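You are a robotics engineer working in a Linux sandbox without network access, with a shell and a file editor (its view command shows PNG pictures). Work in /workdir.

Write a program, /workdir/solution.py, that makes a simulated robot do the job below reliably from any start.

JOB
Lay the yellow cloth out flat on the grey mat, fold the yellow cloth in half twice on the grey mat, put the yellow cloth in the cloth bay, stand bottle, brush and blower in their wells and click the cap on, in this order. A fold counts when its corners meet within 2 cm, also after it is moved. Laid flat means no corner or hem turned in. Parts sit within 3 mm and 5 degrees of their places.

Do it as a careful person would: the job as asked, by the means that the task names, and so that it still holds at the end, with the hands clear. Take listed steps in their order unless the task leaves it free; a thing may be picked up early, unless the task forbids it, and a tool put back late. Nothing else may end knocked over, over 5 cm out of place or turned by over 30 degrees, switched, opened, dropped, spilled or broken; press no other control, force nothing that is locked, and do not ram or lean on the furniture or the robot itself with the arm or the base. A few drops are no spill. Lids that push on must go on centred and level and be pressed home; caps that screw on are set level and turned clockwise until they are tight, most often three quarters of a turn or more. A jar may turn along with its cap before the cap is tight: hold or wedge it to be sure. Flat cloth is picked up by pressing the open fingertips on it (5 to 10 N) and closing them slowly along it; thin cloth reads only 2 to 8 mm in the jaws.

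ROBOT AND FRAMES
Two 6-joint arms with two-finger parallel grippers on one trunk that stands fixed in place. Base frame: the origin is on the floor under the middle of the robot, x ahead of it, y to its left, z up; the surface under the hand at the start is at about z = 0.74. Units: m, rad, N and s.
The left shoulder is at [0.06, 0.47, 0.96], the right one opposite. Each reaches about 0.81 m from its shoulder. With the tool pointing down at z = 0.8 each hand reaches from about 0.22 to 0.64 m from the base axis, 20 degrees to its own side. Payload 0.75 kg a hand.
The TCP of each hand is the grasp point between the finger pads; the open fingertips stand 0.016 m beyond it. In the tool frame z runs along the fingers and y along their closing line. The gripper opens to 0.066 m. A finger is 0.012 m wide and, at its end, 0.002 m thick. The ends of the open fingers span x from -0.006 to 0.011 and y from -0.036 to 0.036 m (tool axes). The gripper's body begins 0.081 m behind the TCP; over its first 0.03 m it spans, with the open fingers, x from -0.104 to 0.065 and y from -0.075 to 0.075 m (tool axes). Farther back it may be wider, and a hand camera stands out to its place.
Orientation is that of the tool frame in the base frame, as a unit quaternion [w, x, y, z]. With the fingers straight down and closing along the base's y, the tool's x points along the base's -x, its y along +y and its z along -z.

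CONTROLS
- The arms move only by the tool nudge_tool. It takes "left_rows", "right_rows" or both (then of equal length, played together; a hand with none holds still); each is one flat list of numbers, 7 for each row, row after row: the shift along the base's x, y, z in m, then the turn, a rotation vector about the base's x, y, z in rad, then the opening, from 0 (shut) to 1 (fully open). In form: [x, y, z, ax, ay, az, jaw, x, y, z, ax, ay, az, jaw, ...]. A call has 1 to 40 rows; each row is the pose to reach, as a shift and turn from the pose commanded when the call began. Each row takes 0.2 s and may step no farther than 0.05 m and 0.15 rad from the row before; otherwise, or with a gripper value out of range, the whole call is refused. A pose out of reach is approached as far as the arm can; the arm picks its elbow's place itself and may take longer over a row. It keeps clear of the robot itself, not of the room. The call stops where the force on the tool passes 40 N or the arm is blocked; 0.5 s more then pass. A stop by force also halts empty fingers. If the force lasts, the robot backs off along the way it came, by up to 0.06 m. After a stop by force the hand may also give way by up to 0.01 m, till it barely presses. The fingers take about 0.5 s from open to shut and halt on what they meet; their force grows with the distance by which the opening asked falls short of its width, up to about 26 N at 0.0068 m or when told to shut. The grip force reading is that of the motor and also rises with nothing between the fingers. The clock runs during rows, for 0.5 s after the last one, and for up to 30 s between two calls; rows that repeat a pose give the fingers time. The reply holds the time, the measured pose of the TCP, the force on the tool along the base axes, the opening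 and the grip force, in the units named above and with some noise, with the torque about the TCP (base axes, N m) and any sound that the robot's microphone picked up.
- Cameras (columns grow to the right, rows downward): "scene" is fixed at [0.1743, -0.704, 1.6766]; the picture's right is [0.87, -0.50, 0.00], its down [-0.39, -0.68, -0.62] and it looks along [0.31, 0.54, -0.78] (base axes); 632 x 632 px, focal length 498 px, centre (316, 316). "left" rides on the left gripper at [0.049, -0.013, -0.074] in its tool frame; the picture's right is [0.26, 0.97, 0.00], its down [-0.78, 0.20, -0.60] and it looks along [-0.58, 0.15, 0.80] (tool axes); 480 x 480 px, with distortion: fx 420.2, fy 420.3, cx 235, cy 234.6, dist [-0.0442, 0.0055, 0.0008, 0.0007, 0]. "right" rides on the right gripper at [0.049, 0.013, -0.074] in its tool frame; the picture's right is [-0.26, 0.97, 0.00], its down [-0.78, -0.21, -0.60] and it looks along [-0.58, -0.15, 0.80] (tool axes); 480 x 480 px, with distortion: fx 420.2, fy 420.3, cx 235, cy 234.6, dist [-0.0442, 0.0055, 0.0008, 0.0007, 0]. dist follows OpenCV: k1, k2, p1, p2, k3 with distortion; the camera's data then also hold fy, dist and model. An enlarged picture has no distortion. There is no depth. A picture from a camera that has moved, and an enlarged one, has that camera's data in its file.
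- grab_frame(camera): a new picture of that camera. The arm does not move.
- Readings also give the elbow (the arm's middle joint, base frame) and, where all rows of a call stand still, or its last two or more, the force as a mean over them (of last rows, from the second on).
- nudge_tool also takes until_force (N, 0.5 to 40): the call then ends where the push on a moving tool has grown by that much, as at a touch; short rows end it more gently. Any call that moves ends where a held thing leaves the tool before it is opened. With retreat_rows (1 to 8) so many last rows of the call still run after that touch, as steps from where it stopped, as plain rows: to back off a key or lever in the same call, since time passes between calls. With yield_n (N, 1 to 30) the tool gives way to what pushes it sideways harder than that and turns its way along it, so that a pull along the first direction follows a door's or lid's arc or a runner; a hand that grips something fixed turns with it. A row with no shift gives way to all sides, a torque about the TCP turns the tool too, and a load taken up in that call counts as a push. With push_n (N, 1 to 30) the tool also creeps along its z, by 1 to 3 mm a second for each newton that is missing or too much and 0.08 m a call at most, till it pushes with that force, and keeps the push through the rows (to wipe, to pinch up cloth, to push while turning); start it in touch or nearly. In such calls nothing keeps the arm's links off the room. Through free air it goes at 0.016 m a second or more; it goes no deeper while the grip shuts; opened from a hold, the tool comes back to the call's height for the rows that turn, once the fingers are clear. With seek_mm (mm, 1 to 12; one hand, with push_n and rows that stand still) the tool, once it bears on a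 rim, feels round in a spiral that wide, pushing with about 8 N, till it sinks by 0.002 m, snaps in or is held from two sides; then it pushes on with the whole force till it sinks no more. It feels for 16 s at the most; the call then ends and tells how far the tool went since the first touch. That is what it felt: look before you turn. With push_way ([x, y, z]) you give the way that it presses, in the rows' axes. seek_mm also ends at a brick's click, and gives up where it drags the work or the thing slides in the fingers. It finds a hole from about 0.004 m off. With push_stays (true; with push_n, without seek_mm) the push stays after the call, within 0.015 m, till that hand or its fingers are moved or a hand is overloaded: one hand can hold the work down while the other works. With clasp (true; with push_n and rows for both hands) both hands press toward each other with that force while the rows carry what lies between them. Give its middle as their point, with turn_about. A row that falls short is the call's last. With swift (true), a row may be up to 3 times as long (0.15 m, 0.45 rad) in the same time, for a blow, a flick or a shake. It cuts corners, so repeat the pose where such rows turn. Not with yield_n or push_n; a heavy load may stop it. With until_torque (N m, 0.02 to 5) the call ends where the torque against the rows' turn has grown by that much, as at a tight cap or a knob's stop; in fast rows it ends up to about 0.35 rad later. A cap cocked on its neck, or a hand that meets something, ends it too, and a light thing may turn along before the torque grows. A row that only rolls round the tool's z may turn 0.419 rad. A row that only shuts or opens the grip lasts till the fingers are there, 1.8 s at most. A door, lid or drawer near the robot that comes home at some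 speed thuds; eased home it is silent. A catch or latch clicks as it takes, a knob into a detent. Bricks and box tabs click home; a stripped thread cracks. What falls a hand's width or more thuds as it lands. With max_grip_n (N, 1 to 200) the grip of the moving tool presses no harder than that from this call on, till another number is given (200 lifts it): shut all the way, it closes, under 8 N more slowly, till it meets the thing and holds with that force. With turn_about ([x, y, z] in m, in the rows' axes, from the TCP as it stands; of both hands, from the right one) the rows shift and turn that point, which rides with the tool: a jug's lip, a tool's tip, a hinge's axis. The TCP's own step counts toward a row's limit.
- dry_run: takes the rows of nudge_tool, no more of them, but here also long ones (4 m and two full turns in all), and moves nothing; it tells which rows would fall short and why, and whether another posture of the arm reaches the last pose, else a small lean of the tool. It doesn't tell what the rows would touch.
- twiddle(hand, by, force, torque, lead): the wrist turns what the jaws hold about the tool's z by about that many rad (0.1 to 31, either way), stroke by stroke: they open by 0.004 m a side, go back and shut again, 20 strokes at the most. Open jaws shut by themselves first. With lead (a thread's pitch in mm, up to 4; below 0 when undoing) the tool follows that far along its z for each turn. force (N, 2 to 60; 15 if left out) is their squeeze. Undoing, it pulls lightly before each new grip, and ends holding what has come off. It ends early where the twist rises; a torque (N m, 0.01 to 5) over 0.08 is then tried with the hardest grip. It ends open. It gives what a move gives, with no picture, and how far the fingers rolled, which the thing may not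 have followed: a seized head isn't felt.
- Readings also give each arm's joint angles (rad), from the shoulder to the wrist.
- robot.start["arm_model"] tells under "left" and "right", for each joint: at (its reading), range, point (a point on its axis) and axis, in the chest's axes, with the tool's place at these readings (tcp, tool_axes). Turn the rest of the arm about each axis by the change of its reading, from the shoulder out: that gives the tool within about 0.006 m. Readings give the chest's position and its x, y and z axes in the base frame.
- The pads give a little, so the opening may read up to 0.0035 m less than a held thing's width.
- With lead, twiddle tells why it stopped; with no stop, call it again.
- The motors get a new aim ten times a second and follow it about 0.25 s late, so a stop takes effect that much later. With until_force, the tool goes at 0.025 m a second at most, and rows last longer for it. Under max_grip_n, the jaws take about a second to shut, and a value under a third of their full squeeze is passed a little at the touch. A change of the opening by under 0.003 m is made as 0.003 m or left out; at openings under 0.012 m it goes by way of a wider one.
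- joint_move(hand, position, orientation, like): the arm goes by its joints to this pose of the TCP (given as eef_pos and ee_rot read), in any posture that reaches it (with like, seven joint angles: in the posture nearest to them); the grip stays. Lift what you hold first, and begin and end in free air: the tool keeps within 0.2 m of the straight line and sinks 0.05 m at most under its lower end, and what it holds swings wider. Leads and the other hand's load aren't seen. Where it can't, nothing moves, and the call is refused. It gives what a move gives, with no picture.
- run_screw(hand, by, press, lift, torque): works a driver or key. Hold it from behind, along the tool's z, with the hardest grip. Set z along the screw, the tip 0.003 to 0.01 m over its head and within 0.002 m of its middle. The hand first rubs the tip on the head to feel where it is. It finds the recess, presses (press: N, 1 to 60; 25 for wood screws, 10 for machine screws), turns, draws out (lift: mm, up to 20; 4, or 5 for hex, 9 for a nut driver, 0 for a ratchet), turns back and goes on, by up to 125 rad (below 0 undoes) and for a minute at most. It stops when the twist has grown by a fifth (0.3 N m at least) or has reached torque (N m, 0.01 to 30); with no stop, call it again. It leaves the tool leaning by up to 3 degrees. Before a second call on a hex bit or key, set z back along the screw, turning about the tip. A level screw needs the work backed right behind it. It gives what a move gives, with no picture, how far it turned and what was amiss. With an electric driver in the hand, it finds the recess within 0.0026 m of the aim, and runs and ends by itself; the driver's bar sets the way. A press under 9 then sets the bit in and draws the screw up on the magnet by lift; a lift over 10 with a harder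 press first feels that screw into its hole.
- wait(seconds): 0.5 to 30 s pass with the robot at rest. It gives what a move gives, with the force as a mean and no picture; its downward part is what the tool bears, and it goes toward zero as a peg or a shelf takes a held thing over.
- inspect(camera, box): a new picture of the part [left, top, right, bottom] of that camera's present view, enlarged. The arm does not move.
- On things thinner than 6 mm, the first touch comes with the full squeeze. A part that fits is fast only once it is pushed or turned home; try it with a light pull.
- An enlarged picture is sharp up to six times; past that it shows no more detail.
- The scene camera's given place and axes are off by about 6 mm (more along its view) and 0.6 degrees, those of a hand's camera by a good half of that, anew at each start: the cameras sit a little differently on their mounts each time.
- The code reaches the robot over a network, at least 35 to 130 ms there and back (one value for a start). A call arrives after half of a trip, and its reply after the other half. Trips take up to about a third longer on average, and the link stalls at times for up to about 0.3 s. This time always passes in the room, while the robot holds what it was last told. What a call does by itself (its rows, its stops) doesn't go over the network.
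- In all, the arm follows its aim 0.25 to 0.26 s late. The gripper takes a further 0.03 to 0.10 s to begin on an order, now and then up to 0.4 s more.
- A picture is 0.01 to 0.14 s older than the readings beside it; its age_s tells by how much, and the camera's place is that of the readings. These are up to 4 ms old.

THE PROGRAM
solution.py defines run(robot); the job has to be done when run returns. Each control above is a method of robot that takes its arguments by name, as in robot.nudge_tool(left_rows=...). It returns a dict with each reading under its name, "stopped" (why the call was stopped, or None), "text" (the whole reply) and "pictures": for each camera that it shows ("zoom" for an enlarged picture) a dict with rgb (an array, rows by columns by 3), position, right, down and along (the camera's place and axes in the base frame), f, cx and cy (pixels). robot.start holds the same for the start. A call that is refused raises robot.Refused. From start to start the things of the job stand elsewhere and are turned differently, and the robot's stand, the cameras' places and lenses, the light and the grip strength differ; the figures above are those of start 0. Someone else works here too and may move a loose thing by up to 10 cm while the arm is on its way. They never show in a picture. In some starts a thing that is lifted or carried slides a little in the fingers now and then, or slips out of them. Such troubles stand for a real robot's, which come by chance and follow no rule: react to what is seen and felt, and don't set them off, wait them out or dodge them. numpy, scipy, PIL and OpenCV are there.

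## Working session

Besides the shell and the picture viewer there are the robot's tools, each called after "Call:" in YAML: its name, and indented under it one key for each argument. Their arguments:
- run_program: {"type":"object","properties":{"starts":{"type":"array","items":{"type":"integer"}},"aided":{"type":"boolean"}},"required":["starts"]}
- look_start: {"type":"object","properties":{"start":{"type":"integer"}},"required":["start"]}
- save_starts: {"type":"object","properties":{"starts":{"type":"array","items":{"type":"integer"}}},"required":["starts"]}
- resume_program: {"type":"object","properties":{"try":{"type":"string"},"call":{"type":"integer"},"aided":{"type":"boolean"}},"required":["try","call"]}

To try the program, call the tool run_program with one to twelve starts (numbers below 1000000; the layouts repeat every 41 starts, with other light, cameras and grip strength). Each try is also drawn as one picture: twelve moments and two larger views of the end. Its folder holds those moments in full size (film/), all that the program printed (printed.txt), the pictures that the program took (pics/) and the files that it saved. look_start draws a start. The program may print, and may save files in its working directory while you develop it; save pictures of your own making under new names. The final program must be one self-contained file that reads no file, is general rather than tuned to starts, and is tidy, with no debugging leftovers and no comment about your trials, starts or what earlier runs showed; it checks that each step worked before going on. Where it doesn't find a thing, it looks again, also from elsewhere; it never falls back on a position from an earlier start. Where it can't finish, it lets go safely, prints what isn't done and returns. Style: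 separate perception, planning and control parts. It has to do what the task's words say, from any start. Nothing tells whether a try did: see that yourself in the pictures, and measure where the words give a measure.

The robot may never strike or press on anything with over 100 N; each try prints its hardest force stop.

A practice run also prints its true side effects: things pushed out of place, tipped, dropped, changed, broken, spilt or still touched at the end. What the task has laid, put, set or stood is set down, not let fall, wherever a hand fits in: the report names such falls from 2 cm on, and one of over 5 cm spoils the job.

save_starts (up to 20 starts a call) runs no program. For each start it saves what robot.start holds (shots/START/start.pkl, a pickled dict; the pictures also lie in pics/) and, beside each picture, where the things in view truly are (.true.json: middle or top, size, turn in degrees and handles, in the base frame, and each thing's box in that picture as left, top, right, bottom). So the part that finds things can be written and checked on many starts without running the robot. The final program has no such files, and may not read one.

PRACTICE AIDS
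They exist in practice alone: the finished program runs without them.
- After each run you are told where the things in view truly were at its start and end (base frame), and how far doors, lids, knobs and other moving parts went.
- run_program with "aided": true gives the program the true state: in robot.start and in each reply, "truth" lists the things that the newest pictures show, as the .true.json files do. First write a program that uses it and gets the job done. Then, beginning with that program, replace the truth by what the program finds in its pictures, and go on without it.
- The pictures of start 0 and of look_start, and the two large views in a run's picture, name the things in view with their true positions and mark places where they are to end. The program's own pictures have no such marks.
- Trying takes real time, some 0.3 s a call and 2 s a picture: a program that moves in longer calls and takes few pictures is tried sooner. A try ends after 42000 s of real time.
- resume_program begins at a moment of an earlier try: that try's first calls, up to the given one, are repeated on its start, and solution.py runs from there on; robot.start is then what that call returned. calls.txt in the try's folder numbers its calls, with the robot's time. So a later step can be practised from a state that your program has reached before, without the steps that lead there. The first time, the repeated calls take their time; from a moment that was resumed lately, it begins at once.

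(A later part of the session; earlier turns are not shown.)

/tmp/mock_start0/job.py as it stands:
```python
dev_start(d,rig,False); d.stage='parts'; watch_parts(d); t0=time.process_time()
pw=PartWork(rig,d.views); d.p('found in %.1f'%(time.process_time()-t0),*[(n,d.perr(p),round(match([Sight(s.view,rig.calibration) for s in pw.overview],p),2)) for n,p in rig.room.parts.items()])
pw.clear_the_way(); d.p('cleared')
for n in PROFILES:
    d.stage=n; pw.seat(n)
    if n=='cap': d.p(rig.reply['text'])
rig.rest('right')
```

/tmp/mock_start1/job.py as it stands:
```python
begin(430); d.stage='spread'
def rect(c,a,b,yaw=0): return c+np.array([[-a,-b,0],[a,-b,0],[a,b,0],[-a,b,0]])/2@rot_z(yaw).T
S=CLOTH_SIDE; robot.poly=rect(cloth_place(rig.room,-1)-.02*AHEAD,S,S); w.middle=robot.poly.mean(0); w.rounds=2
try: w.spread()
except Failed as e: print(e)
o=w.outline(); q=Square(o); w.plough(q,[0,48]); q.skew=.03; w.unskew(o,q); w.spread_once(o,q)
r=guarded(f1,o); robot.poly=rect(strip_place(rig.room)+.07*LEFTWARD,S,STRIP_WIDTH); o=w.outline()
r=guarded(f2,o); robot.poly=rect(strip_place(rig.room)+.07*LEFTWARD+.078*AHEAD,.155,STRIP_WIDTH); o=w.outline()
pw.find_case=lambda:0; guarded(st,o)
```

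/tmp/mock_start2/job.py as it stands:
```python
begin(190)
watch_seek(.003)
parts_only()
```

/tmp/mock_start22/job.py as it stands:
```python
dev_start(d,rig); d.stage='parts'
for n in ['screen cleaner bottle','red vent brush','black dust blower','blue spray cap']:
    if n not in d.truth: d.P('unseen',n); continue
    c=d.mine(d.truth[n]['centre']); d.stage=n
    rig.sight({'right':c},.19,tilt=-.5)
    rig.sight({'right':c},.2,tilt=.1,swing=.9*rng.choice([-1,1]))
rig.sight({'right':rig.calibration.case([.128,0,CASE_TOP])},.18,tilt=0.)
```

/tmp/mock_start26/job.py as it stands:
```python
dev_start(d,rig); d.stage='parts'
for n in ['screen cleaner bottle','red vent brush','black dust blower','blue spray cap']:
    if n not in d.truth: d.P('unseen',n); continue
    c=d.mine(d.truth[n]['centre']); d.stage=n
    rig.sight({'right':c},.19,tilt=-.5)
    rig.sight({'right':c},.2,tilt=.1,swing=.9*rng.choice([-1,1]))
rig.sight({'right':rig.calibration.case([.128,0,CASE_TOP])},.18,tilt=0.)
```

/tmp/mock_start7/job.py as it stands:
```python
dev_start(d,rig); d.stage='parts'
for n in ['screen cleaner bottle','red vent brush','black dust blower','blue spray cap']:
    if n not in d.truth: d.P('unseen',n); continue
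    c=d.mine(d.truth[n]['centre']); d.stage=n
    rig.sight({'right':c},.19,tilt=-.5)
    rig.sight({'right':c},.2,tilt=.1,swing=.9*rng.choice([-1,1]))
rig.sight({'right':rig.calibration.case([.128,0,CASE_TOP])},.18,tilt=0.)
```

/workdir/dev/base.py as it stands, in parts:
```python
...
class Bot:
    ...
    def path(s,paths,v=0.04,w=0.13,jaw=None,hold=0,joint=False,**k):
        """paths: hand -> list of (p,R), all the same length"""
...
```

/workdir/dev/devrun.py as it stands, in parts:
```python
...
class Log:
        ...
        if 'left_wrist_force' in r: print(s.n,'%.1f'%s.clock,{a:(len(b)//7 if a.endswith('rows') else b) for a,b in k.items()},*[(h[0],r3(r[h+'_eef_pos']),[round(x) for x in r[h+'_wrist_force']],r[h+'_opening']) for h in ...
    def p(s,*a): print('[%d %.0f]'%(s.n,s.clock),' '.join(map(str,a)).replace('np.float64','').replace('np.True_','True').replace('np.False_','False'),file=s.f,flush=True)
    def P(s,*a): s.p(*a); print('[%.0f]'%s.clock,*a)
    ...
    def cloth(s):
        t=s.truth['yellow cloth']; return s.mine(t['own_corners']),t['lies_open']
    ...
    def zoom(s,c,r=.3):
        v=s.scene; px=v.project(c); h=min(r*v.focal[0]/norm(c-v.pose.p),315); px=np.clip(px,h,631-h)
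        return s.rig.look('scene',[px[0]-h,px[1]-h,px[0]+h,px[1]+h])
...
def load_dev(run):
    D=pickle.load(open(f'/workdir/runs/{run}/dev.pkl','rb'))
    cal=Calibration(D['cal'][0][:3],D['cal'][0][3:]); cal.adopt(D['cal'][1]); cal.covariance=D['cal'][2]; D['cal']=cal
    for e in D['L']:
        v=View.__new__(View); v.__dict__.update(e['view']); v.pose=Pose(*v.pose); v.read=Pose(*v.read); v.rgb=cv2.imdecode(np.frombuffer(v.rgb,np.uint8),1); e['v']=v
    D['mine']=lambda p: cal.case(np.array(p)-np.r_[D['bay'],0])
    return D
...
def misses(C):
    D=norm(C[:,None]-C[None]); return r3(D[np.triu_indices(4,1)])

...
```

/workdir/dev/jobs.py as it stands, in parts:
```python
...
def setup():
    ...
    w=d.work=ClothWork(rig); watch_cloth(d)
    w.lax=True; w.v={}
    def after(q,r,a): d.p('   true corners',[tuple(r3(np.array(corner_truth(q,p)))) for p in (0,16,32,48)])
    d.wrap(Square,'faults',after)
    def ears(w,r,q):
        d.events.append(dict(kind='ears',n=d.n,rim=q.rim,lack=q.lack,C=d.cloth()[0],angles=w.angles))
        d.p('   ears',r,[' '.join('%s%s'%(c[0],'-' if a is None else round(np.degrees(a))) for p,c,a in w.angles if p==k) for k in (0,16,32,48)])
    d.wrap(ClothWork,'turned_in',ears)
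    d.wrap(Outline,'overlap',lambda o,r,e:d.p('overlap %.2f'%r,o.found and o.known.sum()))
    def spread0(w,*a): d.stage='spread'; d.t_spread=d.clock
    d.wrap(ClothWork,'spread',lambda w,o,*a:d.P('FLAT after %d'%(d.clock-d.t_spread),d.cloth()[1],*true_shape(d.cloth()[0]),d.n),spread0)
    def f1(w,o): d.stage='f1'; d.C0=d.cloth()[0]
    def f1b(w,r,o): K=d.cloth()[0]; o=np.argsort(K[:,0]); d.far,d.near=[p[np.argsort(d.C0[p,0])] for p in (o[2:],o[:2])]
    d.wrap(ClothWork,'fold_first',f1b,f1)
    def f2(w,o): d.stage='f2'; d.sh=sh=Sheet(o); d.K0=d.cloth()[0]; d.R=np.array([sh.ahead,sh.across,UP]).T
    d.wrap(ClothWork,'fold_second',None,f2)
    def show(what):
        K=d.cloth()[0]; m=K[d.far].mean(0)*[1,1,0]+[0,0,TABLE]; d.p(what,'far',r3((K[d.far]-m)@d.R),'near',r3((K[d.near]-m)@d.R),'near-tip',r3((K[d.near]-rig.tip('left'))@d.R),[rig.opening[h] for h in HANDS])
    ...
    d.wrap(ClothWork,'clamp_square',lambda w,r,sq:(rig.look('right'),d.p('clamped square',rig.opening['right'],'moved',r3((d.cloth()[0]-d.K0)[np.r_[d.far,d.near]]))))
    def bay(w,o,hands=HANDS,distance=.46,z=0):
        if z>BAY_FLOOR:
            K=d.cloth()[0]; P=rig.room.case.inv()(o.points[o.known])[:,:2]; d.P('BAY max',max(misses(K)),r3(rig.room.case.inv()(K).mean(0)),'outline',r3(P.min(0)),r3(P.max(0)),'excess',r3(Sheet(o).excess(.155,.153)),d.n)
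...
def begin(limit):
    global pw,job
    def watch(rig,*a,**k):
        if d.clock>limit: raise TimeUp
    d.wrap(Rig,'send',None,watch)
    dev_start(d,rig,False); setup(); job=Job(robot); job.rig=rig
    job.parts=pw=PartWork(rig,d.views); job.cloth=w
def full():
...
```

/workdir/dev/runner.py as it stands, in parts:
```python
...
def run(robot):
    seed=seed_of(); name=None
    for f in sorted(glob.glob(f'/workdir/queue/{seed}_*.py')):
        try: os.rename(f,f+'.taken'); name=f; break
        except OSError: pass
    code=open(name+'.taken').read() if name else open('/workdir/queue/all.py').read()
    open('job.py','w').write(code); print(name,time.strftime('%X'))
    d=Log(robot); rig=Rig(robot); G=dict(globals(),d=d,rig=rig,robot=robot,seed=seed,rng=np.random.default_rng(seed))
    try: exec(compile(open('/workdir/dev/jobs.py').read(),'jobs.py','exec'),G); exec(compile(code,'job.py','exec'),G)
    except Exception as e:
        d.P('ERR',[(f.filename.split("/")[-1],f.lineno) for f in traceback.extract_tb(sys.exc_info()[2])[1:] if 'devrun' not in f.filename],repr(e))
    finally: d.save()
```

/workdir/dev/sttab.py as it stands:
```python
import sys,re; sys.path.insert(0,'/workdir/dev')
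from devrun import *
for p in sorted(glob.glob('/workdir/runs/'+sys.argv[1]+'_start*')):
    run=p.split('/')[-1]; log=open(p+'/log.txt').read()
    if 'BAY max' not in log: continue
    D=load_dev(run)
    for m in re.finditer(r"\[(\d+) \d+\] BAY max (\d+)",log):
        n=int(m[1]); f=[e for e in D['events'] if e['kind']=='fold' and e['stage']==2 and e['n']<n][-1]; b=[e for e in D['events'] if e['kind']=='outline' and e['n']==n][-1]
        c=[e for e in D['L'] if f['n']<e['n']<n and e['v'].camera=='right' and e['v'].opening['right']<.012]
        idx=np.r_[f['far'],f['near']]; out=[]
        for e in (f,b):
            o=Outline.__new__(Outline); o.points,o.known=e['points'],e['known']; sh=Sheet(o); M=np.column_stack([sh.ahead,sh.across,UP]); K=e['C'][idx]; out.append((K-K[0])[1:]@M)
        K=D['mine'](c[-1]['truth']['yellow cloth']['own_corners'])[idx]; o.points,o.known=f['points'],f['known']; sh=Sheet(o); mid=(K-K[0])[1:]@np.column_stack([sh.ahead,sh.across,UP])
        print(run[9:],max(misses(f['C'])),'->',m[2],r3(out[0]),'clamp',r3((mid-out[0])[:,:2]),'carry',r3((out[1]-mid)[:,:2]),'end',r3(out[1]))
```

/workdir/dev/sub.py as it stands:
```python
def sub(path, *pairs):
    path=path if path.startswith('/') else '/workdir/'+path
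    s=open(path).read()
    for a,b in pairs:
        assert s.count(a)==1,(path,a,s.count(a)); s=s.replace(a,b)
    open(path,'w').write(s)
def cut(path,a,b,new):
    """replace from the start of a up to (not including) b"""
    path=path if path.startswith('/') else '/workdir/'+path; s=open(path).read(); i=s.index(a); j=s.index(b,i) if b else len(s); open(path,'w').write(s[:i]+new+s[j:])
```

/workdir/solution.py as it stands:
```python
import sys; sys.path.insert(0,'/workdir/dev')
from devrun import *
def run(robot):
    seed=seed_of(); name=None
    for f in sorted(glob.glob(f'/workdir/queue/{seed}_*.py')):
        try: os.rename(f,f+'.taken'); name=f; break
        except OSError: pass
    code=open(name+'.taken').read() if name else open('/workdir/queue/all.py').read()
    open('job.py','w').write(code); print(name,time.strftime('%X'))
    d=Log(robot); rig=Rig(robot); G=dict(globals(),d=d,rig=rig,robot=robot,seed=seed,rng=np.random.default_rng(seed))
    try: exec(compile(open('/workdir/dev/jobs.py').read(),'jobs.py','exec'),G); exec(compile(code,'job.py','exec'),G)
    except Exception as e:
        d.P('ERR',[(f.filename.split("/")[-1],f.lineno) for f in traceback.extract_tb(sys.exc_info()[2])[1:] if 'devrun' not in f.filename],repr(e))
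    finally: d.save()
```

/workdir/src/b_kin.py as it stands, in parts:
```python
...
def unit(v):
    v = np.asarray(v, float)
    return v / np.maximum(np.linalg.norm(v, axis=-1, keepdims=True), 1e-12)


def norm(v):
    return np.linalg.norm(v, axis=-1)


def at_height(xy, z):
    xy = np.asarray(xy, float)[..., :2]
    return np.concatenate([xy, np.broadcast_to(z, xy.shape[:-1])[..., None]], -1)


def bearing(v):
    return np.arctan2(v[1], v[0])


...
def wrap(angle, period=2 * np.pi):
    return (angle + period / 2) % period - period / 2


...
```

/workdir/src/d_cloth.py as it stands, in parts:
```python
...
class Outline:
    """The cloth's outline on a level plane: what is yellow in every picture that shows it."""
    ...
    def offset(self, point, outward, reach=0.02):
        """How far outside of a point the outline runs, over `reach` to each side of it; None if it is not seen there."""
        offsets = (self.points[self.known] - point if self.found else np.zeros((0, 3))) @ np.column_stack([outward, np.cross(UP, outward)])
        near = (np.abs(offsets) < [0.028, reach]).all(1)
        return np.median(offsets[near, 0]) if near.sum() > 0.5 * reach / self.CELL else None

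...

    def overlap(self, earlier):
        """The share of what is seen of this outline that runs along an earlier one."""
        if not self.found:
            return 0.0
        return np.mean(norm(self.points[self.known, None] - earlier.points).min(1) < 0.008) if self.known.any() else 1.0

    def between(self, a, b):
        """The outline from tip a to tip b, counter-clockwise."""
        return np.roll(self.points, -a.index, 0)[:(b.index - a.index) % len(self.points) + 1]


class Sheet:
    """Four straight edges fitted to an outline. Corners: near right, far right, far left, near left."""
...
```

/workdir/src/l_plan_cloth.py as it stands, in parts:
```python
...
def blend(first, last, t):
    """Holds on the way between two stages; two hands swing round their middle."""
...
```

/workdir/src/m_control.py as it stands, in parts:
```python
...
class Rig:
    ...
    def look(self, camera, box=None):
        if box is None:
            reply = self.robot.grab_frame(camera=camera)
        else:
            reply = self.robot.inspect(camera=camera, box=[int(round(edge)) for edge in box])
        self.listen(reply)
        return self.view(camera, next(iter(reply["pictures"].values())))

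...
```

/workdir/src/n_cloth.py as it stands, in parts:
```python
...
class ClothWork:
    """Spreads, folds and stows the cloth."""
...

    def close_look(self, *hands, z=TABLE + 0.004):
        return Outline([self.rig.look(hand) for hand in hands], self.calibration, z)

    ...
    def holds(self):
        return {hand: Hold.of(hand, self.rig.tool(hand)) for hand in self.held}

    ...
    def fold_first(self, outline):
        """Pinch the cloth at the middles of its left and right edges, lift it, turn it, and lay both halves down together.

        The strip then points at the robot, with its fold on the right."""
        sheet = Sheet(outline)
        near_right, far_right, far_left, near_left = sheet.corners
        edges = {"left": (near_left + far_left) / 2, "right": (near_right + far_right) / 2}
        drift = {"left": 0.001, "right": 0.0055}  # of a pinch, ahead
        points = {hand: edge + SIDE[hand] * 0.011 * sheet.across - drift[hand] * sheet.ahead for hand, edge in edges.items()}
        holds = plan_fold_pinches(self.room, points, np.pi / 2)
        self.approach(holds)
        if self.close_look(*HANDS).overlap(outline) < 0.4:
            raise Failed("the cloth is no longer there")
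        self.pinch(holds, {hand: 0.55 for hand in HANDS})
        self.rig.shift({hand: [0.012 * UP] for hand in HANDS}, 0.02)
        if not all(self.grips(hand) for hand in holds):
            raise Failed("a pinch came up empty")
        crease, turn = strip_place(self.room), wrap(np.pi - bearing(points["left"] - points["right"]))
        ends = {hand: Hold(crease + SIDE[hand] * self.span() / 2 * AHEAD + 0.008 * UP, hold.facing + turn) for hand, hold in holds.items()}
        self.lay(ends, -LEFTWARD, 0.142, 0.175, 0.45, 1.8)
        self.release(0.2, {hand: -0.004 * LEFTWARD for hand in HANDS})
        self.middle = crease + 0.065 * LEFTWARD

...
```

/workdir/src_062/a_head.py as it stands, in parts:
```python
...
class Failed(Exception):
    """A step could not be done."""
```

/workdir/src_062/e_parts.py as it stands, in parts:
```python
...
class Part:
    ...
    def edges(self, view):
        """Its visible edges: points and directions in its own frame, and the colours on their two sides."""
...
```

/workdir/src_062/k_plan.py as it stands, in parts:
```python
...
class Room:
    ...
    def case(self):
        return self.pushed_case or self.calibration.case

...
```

View /tmp/a.png

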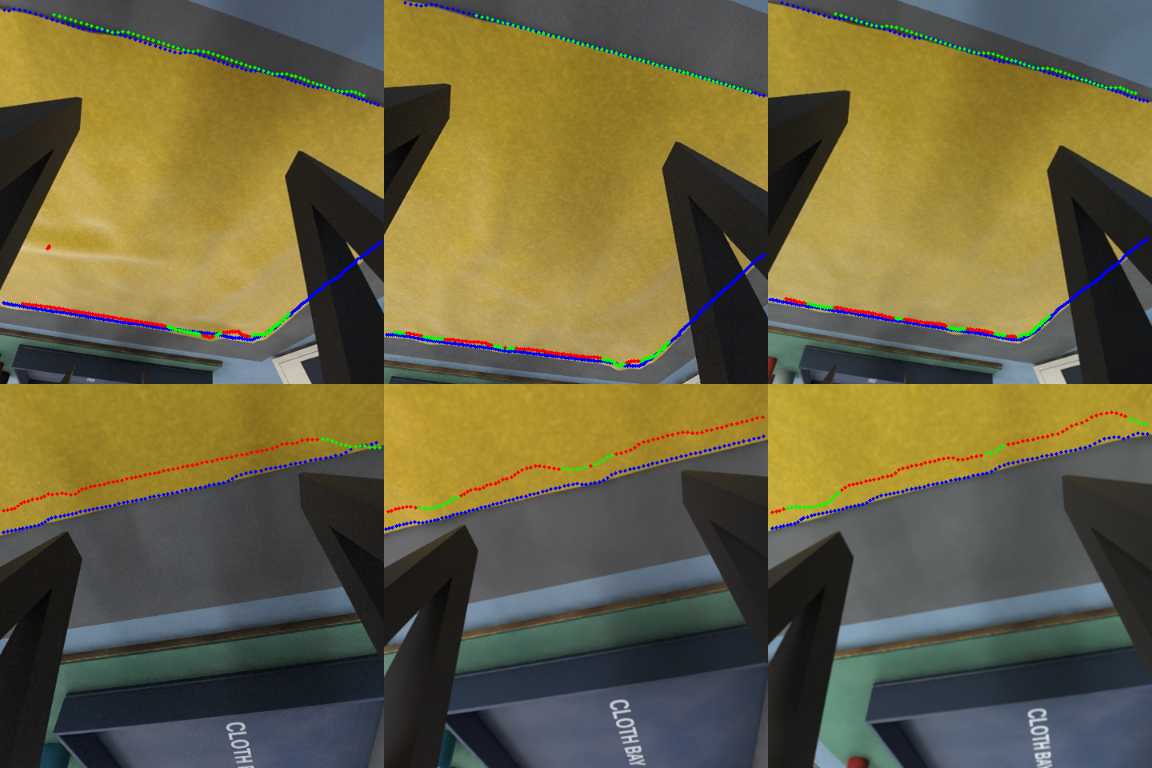

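```bash
cd /workdir/dev; cat > t_ov.py <<'E'
from devrun import *
for run in sorted(glob.glob('/workdir/runs/06[0-2]_*')):
    run=run.split('/')[-1]
    try: D=load_dev(run)
    except Exception: continue
    cal=D['cal']; L=[e for e in D['L'] if e['stage']=='f1'][:2]
    if not L: continue
    ev=[e for e in D['events'] if e['kind']=='outline' and e['n']<L[0]['n']][-1]
    o=Outline.__new__(Outline); o.points,o.known=ev['points'],ev['known']; sh=Sheet(o); a,b,c,d=sh.corners; edges={'left':(c+d)/2,'right':(a+b)/2}
    print(run,[(e['v'].camera,Outline([e['v']],cal,TABLE+.004).offset(edges[e['v'].camera],-SIDE[e['v'].camera]*sh.across)) for e in L])
E
python t_ov.py | sed 's/np.float64//g' | cut -c1-110
```

```text
062_start102 [('left', (0.0005278387715897922)), ('right', (-0.0018160490659704842))]
062_start111 [('left', (0.001016596872505591)), ('right', (-0.0015505845628654572))]
062_start119 [('left', (0.0019095909575398428)), ('right', (-0.0005403504059706249))]
062_start121 [('left', (1.016940614027021e-05)), ('right', (-0.0015784779782321936))]
062_start83 [('left', (0.000762170514772931)), ('right', (-0.0008978705901243949))]
062_start84 [('left', (0.0013070665893443736)), ('right', (-0.0021329622389788874))]
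062_start85 [('left', (0.0010265346033807776)), ('right', (-0.0012137404183581255))]
062_start88 [('left', (0.0005095820305666108)), ('right', (-1.8029603583289055e-05))]
062_start91 [('left', (0.0011215153472167684)), ('right', (-0.0009002449153540828))]
062_start92 [('left', (0.00045322369399403194)), ('right', (-0.00038792989633799))]
```

```bash
cd /workdir; python - <<'E'
import sys; sys.path.insert(0,'dev')
from sub import *
sub('src/n_cloth.py',("""        if self.close_look(*HANDS).overlap(outline) < 0.4:
            raise Failed("the cloth is no longer there")
""","""        offsets = [self.close_look(hand).offset(edge, -SIDE[hand] * sheet.across) for hand, edge in edges.items()]
        if any(offset is None or abs(offset) > 0.008 for offset in offsets):
            raise Failed("the cloth is no longer there")
"""),("""    def close_look(self, *hands, z=TABLE + 0.004):
        return Outline([self.rig.look(hand) for hand in hands], self.calibration, z)""","""    def close_look(self, hand, z=TABLE + 0.004):
        return Outline([self.rig.look(hand)], self.calibration, z)"""))
cut('src/d_cloth.py',"    def overlap(self, earlier):","    def between(self, a, b):","")
sub('dev/jobs.py',("    d.wrap(Outline,'overlap',lambda o,r,e:d.p('overlap %.2f'%r,o.found and o.known.sum()))\n",""))
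E
grep -n "overlap" src/*.py; grep -H "\] cleared" runs/0[4-6]*/log.txt | sed 's/runs.//; s/.log.txt//; s/_start/ /; s/:\[[0-9]* / /; s/\].*//' | awk '{l=$2%41; a[l]=a[l]" "$3} END{for(k in a) printf "%d:%s\n",k,a[k]}' | sort -n | tr '\n' '|'; echo; cd dev; python sttab.py 062; python f2tab.py 062
```

```text
0: 94 96 95 97 96|1: 74 112 129 93 66|2: 67 65 66 65 65|3: 68 68 64|4: 66 65 65|5: 112 112 111|6: 106 69|7: 65 64 64 70|8: 66 65 62|9: 72 70 68|10: 66 66 66|11: 66 65|12: 34 34 34|13: 67 68|14: 32 32 32|15: 73 71 70|16: 90 89 212 90 117|17: 68 67 102|18: 80 79 78|19: 68|20: 70 66|21: 32|22: 141 142 138 140 135|23: 64|24: 32 33 32 32|25: 63|26: 66 66 64|27: 140 112 140|28: 68 67 63|29: 100 97 97 98|30: 112|31: 67 65 64|32: 66 68|33: 67 68|34: 35 50 32|35: 62|37: 65|39: 66 66|40: 69|
102 21 -> 20 [[-10, 17, 7], [-6, 1, 20], [-4, 11, 13]] clamp [[0, -1], [-2, -2], [3, -4]] carry [[2, -14], [3, -15], [7, -17]] end [[-8, 2, 8], [-5, -16, 12], [7, -10, 10]]
111 13 -> 21 [[3, 0, 2], [2, -7, 9], [-1, 5, 4]] clamp [[0, 0], [-4, 0], [3, -6]] carry [[2, -6], [8, -12], [9, -13]] end [[5, -6, -1], [6, -19, 3], [11, -14, -1]]
119 16 -> 15 [[0, -5, 2], [3, -6, 14], [5, 2, 5]] clamp [[0, 1], [-2, -2], [0, -2]] carry [[0, -2], [0, -4], [1, -8]] end [[0, -6, 2], [1, -12, 9], [6, -9, 5]]
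121 17 -> 31 [[0, 0, 2], [12, -11, -1], [10, -2, 1]] clamp [[0, -1], [-2, -8], [10, -10]] carry [[-1, -4], [2, -1], [3, -6]] end [[-1, -5, -3], [12, -20, 2], [23, -18, 10]]
83 38 -> 49 [[-3, -4, 3], [12, -33, 14], [10, -23, 11]] clamp [[1, 0], [-1, 1], [5, -3]] carry [[3, -1], [7, -11], [12, -14]] end [[0, -5, 4], [18, -42, 11], [27, -39, 8]]
84 17 -> 10 [[-1, -4, 2], [5, -7, 14], [0, 6, 4]] clamp [[0, 0], [-1, -2], [0, -2]] carry [[1, 0], [-3, 1], [3, -6]] end [[0, -4, 2], [1, -8, 6], [3, -2, 5]]
85 35 -> 51 [[10, 13, 8], [28, -17, 5], [21, -4, 9]] clamp [[-1, 0], [1, 3], [0, 1]] carry [[-2, -8], [10, -4], [26, -14]] end [[7, 5, 6], [38, -18, 2], [47, -17, -7]]
88 18 -> 34 [[1, -2, 2], [7, -8, 14], [0, -2, 9]] clamp [[0, 0], [-5, -1], [1, -2]] carry [[11, -7], [17, -18], [19, -18]] end [[12, -9, -16], [19, -27, -6], [20, -22, -12]]
91 29 -> 32 [[2, -1, 1], [17, -20, 12], [4, 0, 6]] clamp [[0, -1], [0, -1], [2, -2]] carry [[-3, -7], [0, -5], [4, -9]] end [[-1, -9, 0], [17, -26, 8], [10, -11, 1]]
062_102 F1 [-14  12  17] [-4  6  7] out far [-10  18   7] near [ 2  9 -7] tip [-17 -24] fin-tip [17 22] tail [-24, 20] ct [-20.  14.] max 21
062_111 F1 [3 1 2] [2 9 9] out far [2 0 2] near [-4 12 -5] tip [-22 -21] fin-tip [21 20] tail [-25, 13] ct [-16.  10.] max 13
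062_119 F1 [-1 -4  3] [-1  7  1] out far [ 0 -4  2] near [ 1  8 -9] tip [-18 -27] fin-tip [23 27] tail [-21, 19] ct [-17.  16.] max 16
062_121 F1 [2 0 2] [-1  3  5] out far [0 0 2] near [-3  9  2] tip [-12 -29] fin-tip [23 22] tail [-25, 19] ct [-17.  13.] max 17
062_83 F1 [-3 -3  3] [1 4 0] out far [-4 -4  3] near [-2  9 -3] tip [ -9 -48] fin-tip [22 22] tail [-23, 23] ct [-17.  16.] max 38
062_84 F1 [-2 -4  8] [ 4  2 14] out far [ 0 -4  2] near [ -6  13 -10] tip [-17 -22] fin-tip [20 24] tail [-25, 16] ct [-18.  12.] max 17
062_85 F1 [ 9 10 11] [-1  6  1] out far [ 6 14  8] near [-10  11   4] tip [ -7 -42] fin-tip [26 25] tail [-19, 23] ct [-14.  19.] max 35
062_88 F1 [ 1 -1  2] [2 2 3] out far [ 0 -2  2] near [-7  6 -5] tip [-17 -30] fin-tip [20 26] tail [-20, 18] ct [-16.  16.] max 18
062_91 F1 [ 2 -1  1] [6 6 5] out far [2 0 1] near [-14  19  -6] tip [-10 -28] fin-tip [19 18] tail [-23, 19] ct [-18.  14.] max 29
9
[  1.   -1.    3.    1.    6.    5.    0.    0.    2.   -4.    9.   -5.   21.   22.  -23.   19.   -1.    4.  -17.   14.5]
[3.  3.  1.5 3.  3.  5.9 3.  5.9 0.  4.4 3.  3.  3.  3.  3.  1.5 1.5 4.4 0.7 2.2]
```

```bash
cd /workdir/runs; ls -d 05[3-9]_* 06[0-6]_* | tr '\n' ' '; echo; for r in 05[4-9]_* 06[01]_*; do echo "== $r"; head -c 900 $r/job.py; grep -v "^real\|queue" $r/printed.txt | cut -c1-200 | tail -5; done 2>/dev/null | head -150
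```

```text
053_start48 053_start56 053_start57 053_start58 053_start59 053_start63 053_start65 053_start68 053_start69 053_start72 053_start73 053_start75 055_start72 056_start72 057_start72 058_start72 059_start72 060_start72 061_start72 062_start102 062_start108 062_start111 062_start119 062_start121 062_start82 062_start83 062_start84 062_start85 062_start88 062_start91 062_start92 064_start102 064_start108 064_start111 064_start119 064_start40 064_start82 064_start83 064_start84 065_start108 066_start102 066_start111 066_start130 066_start131 066_start132 066_start133 066_start134 066_start84 
== 055_start72
resume('053_start72')
w.clamp_square(sq); stack('clamped')
rig.sight({'left':case([.04,.2,TABLE])},.36)
hold=w.holds()['right']; end=Hold(case.p,hold.facing+wrap(bearing(case.r[:,1])-bearing(sq.across))); top=CASE_TOP+.035; last=-.044
way=((.25,top-.012,.7),(.15,top,.7),(.1,top,.7),(.06,top,.7),(.01,CASE_TOP+.03,.6),(last+.015,CASE_TOP+.005,.5),(last,BAY_FLOOR+.012,.4))
w.carry([{'right':hold.at(hold.tip-.03*sq.across+.02*UP)}],.08)
for y,z,lean in way:
    w.carry([{'right':end.at(case([-.003,y,z]),lean*case.r[:,1])}],.08); stack(y,rig.tip('right')*[1,1,0]+[0,.06,.76],('left','right'))
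w.release(.35,{'right':-.006*case.r[:,1]+.004*UP}); w.middle=case([0,0,TABLE]); result()
[471] -0.028999999999999998 30 [[58, 83, 13], [87, 74, 13], [78, 82, 23], [85, 79, 18]] tip [-3, -28, 40] 0.0036 0.23
[472] -0.044 30 [[57, 71, 13], [86, 63, 13], [76, 70, 24], [84, 67, 18]] tip [-3, -43, 25] 0.0036 0.23
[480] BAY max 30 [76, 69, 757] outline [-75, -84] [85, 76] excess 9 53
[493] PAT right 31 -> 30 before [[-14, 4, 1], [17, -5, 1], [6, 3, 8], [14, 1, 3]] after [[-15, 4, 1], [15, -4, 1], [5, 4, 10], [12, 1, 5]]
[493] END 30 [[56, 72, 13], [85, 64, 13], [76, 72, 22], [83, 69, 17]] tip [65, 53, 79] 0.0 0.25
== 056_start72
resume('053_start72')
diag=unit(sq.ahead+sq.across); corner=sq.corners[2]; depth=.036
hold=plan_pinch(rig.room,'right',corner-depth*diag+.003*UP,bearing(diag),.3)[0]; d.P('lean',r3(hold.lean),hold.facing)
w.approach({'right':hold}); rig.look('right')
w.pinch({'right':hold},{'right':.044/JAW_SPAN}); stack('pinched',corner,('right',))
way=unit(case.r[:,0]+case.r[:,1]); L=.222-depth
end=Hold(case([.08,.08,BAY_FLOOR+.008])-depth*way,hold.facing+wrap(bearing(way)-bearing(diag)))
S=lay_stages({'right':end},way,L,L+.01,.3,1.6); top=S[0]['right']
w.carry([{'right':hold.at(hold.tip+.05*UP-.005*diag)},{'right':top.at(at_height(hold.tip-.08*diag,top.tip[2]+.02))}],.1); stack('lifted',rig.tip('right')-.08*UP)
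w.carry([{'right':top.at(case([0,0,top.tip[2]+.02]))},S[0]],.14); rig.sight({'left':rig.tip('right')-.12*UP},.5); stack('hang',rig.tip('right')-.1*UP)
w.carry(S[1:5],.1); stack('mid',case([0,0,[457] hang 264 [[-88, 67, 37], [-22, 52, 13], [-63, -73, 242], [-76, -56, 234]] tip [-84, -84, 239] 0.003 0.19
[460] mid 183 [[-103, 63, 40], [-10, 56, 14], [9, -2, 170], [-4, 14, 159]] tip [-14, -12, 169] 0.003 0.23
[463] down 185 [[-107, 63, 39], [-10, 62, 14], [77, 65, 17], [50, 81, 14]] tip [56, 54, 22] 0.003 0.24
[472] BAY max 189 [2, 68, 760] outline [-133, -130] [80, 77] excess 103 26
[472] END 189 [[-107, 63, 39], [-12, 62, 14], [80, 67, 13], [46, 79, 13]] tip [-64, -43, 194] 0.0659 0.25
== 057_start72
resume('053_start72'); w.held={'right':0.}; stack('start')
hang_lay()
[452] start 14 [[104, 512, 2], [106, 507, 3], [96, 509, 13], [98, 515, 8]] tip [27, 392, 10] 0.0036 0.25
[458] ERR [('job.py', 2), ('jobs.py', 92), ('m_control.py', 209), ('m_control.py', 213), ('m_control.py', 181)] Failed('the arms have no free way')
== 058_start72
resume('053_start72'); w.held={'right':0.}; stack('start')
rig.rest('left')
hang_lay()
[467] hang 35 [[40, 71, 57], [45, 67, 64], [61, 97, 67], [56, 78, 65]] tip [-3, 94, 188] 0.0036 0.09
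[470] mid 35 [[38, 28, 15], [44, 23, 22], [61, 52, 26], [55, 34, 23]] tip [-3, 47, 148] 0.0036 0.09
[473] down 54 [[38, 30, 13], [67, 15, 13], [67, 69, 19], [78, 57, 13]] tip [-3, -51, 25] 0.0035 0.23
[481] BAY max 53 [63, 44, 755] outline [-75, -97] [85, 68] excess 10 18
[481] END 53 [[38, 30, 13], [69, 17, 13], [67, 70, 20], [78, 58, 13]] tip [-55, -39, 194] 0.066 0.25
== 059_start72
resume('053_start72'); w.held={'right':0.}
over_lay()
[460] hang 36 [[41, -96, 43], [47, -103, 51], [62, -70, 55], [58, -89, 52]] tip [-7, -79, 176] 0.0036 0.09
[462] mid 38 [[59, -44, 13], [70, -32, 13], [65, -6, 13], [71, -18, 13]] tip [-2, -7, 130] 0.0036 0.08
[465] down 62 [[72, -27, 18], [82, -19, 16], [82, 34, 13], [82, -4, 13]] tip [0, 59, 30] 0.0036 0.17
[468] END 62 [[72, -28, 18], [82, -19, 16], [82, 33, 13], [82, -4, 13]] tip [-9, 84, 77] 0.0227 0.17
== 060_start72
resume('053_start72'); apex_clamp()
apex_drag([(.02,.31,-.015,1.3,.8),(.055,.23,-.005,1.7,.8),(.055,.14,.012,1.6,.75),(.05,.06,.012,1.5,.7),(.01,0.,.008,1.,.6),(-.058,-.058,-.012,.8,.4)],stops=(3,4,5))
[457] at 3 15 [[66, 310, 3], [71, 307, 3], [68, 299, 13], [60, 308, 8]] tip [54, 140, 44] 0.0036 0.24
[461] at 4 13 [[70, 228, 2], [75, 224, 3], [71, 219, 12], [65, 226, 8]] tip [50, 60, 52] 0.0032 0.22
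[463] at 5 15 [[77, 148, 2], [82, 143, 6], [75, 145, 17], [76, 144, 8]] tip [10, 0, 40] 0.0032 0.23
[466] at 6 13 [[71, 56, 16], [73, 50, 15], [67, 52, 26], [70, 52, 20]] tip [-58, -58, 27] 0.0032 0.24
[469] END 12 [[71, 57, 16], [73, 51, 15], [67, 52, 25], [70, 53, 20]] tip [-68, -80, 79] 0.0233 0.25
== 061_start72
resume('053_start72'); w.stow(o); stack('stowed'); result()
for t in ([.075,-.075,0],): 
    rig.sight({'right':case(t)+TABLE*UP},.2,swing=-.9,tilt=.7)
[463] stowed 13 [[77, 88, 17], [79, 79, 16], [74, 79, 26], [75, 81, 21]] tip [-66, -63, 76] 0.0237 0.25
[468] BAY max 13 [76, 82, 760] outline [-79, -80] [83, 88] excess 16 23
[468] END 13 [[77, 88, 17], [79, 79, 16], [74, 79, 26], [75, 81, 21]] tip [-61, -32, 195] 0.066 0.25
```

```bash
cd /workdir; python - <<'E'
import sys; sys.path.insert(0,'dev')
from sub import *
sub('dev/jobs.py',("""    def bay(w,o,hands""","""    whole=ClothWork.carry
    def layers(what):
        d.zoom(at_height(rig.tip('right')+.09*LEFTWARD,.76),.17)
        inv=rig.room.case.inv(); K=inv(d.cloth()[0])[np.r_[d.far,d.near]]; K=K[[0,1,3,2]] if False else K; T=inv(rig.tip('right')); r=unit(at_height(K[0]-T,0)); R=np.array([r,np.cross(UP,r),UP]).T
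        d.p('LAYERS',what,'tip',r3(T-TABLE*UP),'diag %.2f'%bearing(r),r3(norm((K[0]-T)[:2])),'z',r3(K[0,2]-TABLE),r3((K[1:]-K[0])@R),max(misses(K)))
    d.layers=layers
    def pieces(w,stages,speed=.14):
        if d.stage!='st' or speed!=.08: return whole(w,stages,speed)
        layers('start')
        for k,s in enumerate(stages):
            if k>1: whole(w,[blend(w.holds(),s,.5)],speed); layers(k-.5)
            whole(w,[s],speed); layers(k)
    ClothWork.carry=pieces
    d.wrap(ClothWork,'stow',lambda w,r,o:layers('released'),lambda w,o:layers('before'))
    def bay(w,o,hands"""))
E
cat > queue/all.py <<'E'
begin(520)
full()
E
python dev/mock.py 2 /workdir/solution.py 2>&1 | tail -5
```

```text
spreading: no second corner is in reach
spreading: no second corner is in reach
[521] TIME UP spread
real 24
sim 521 calls 333
```

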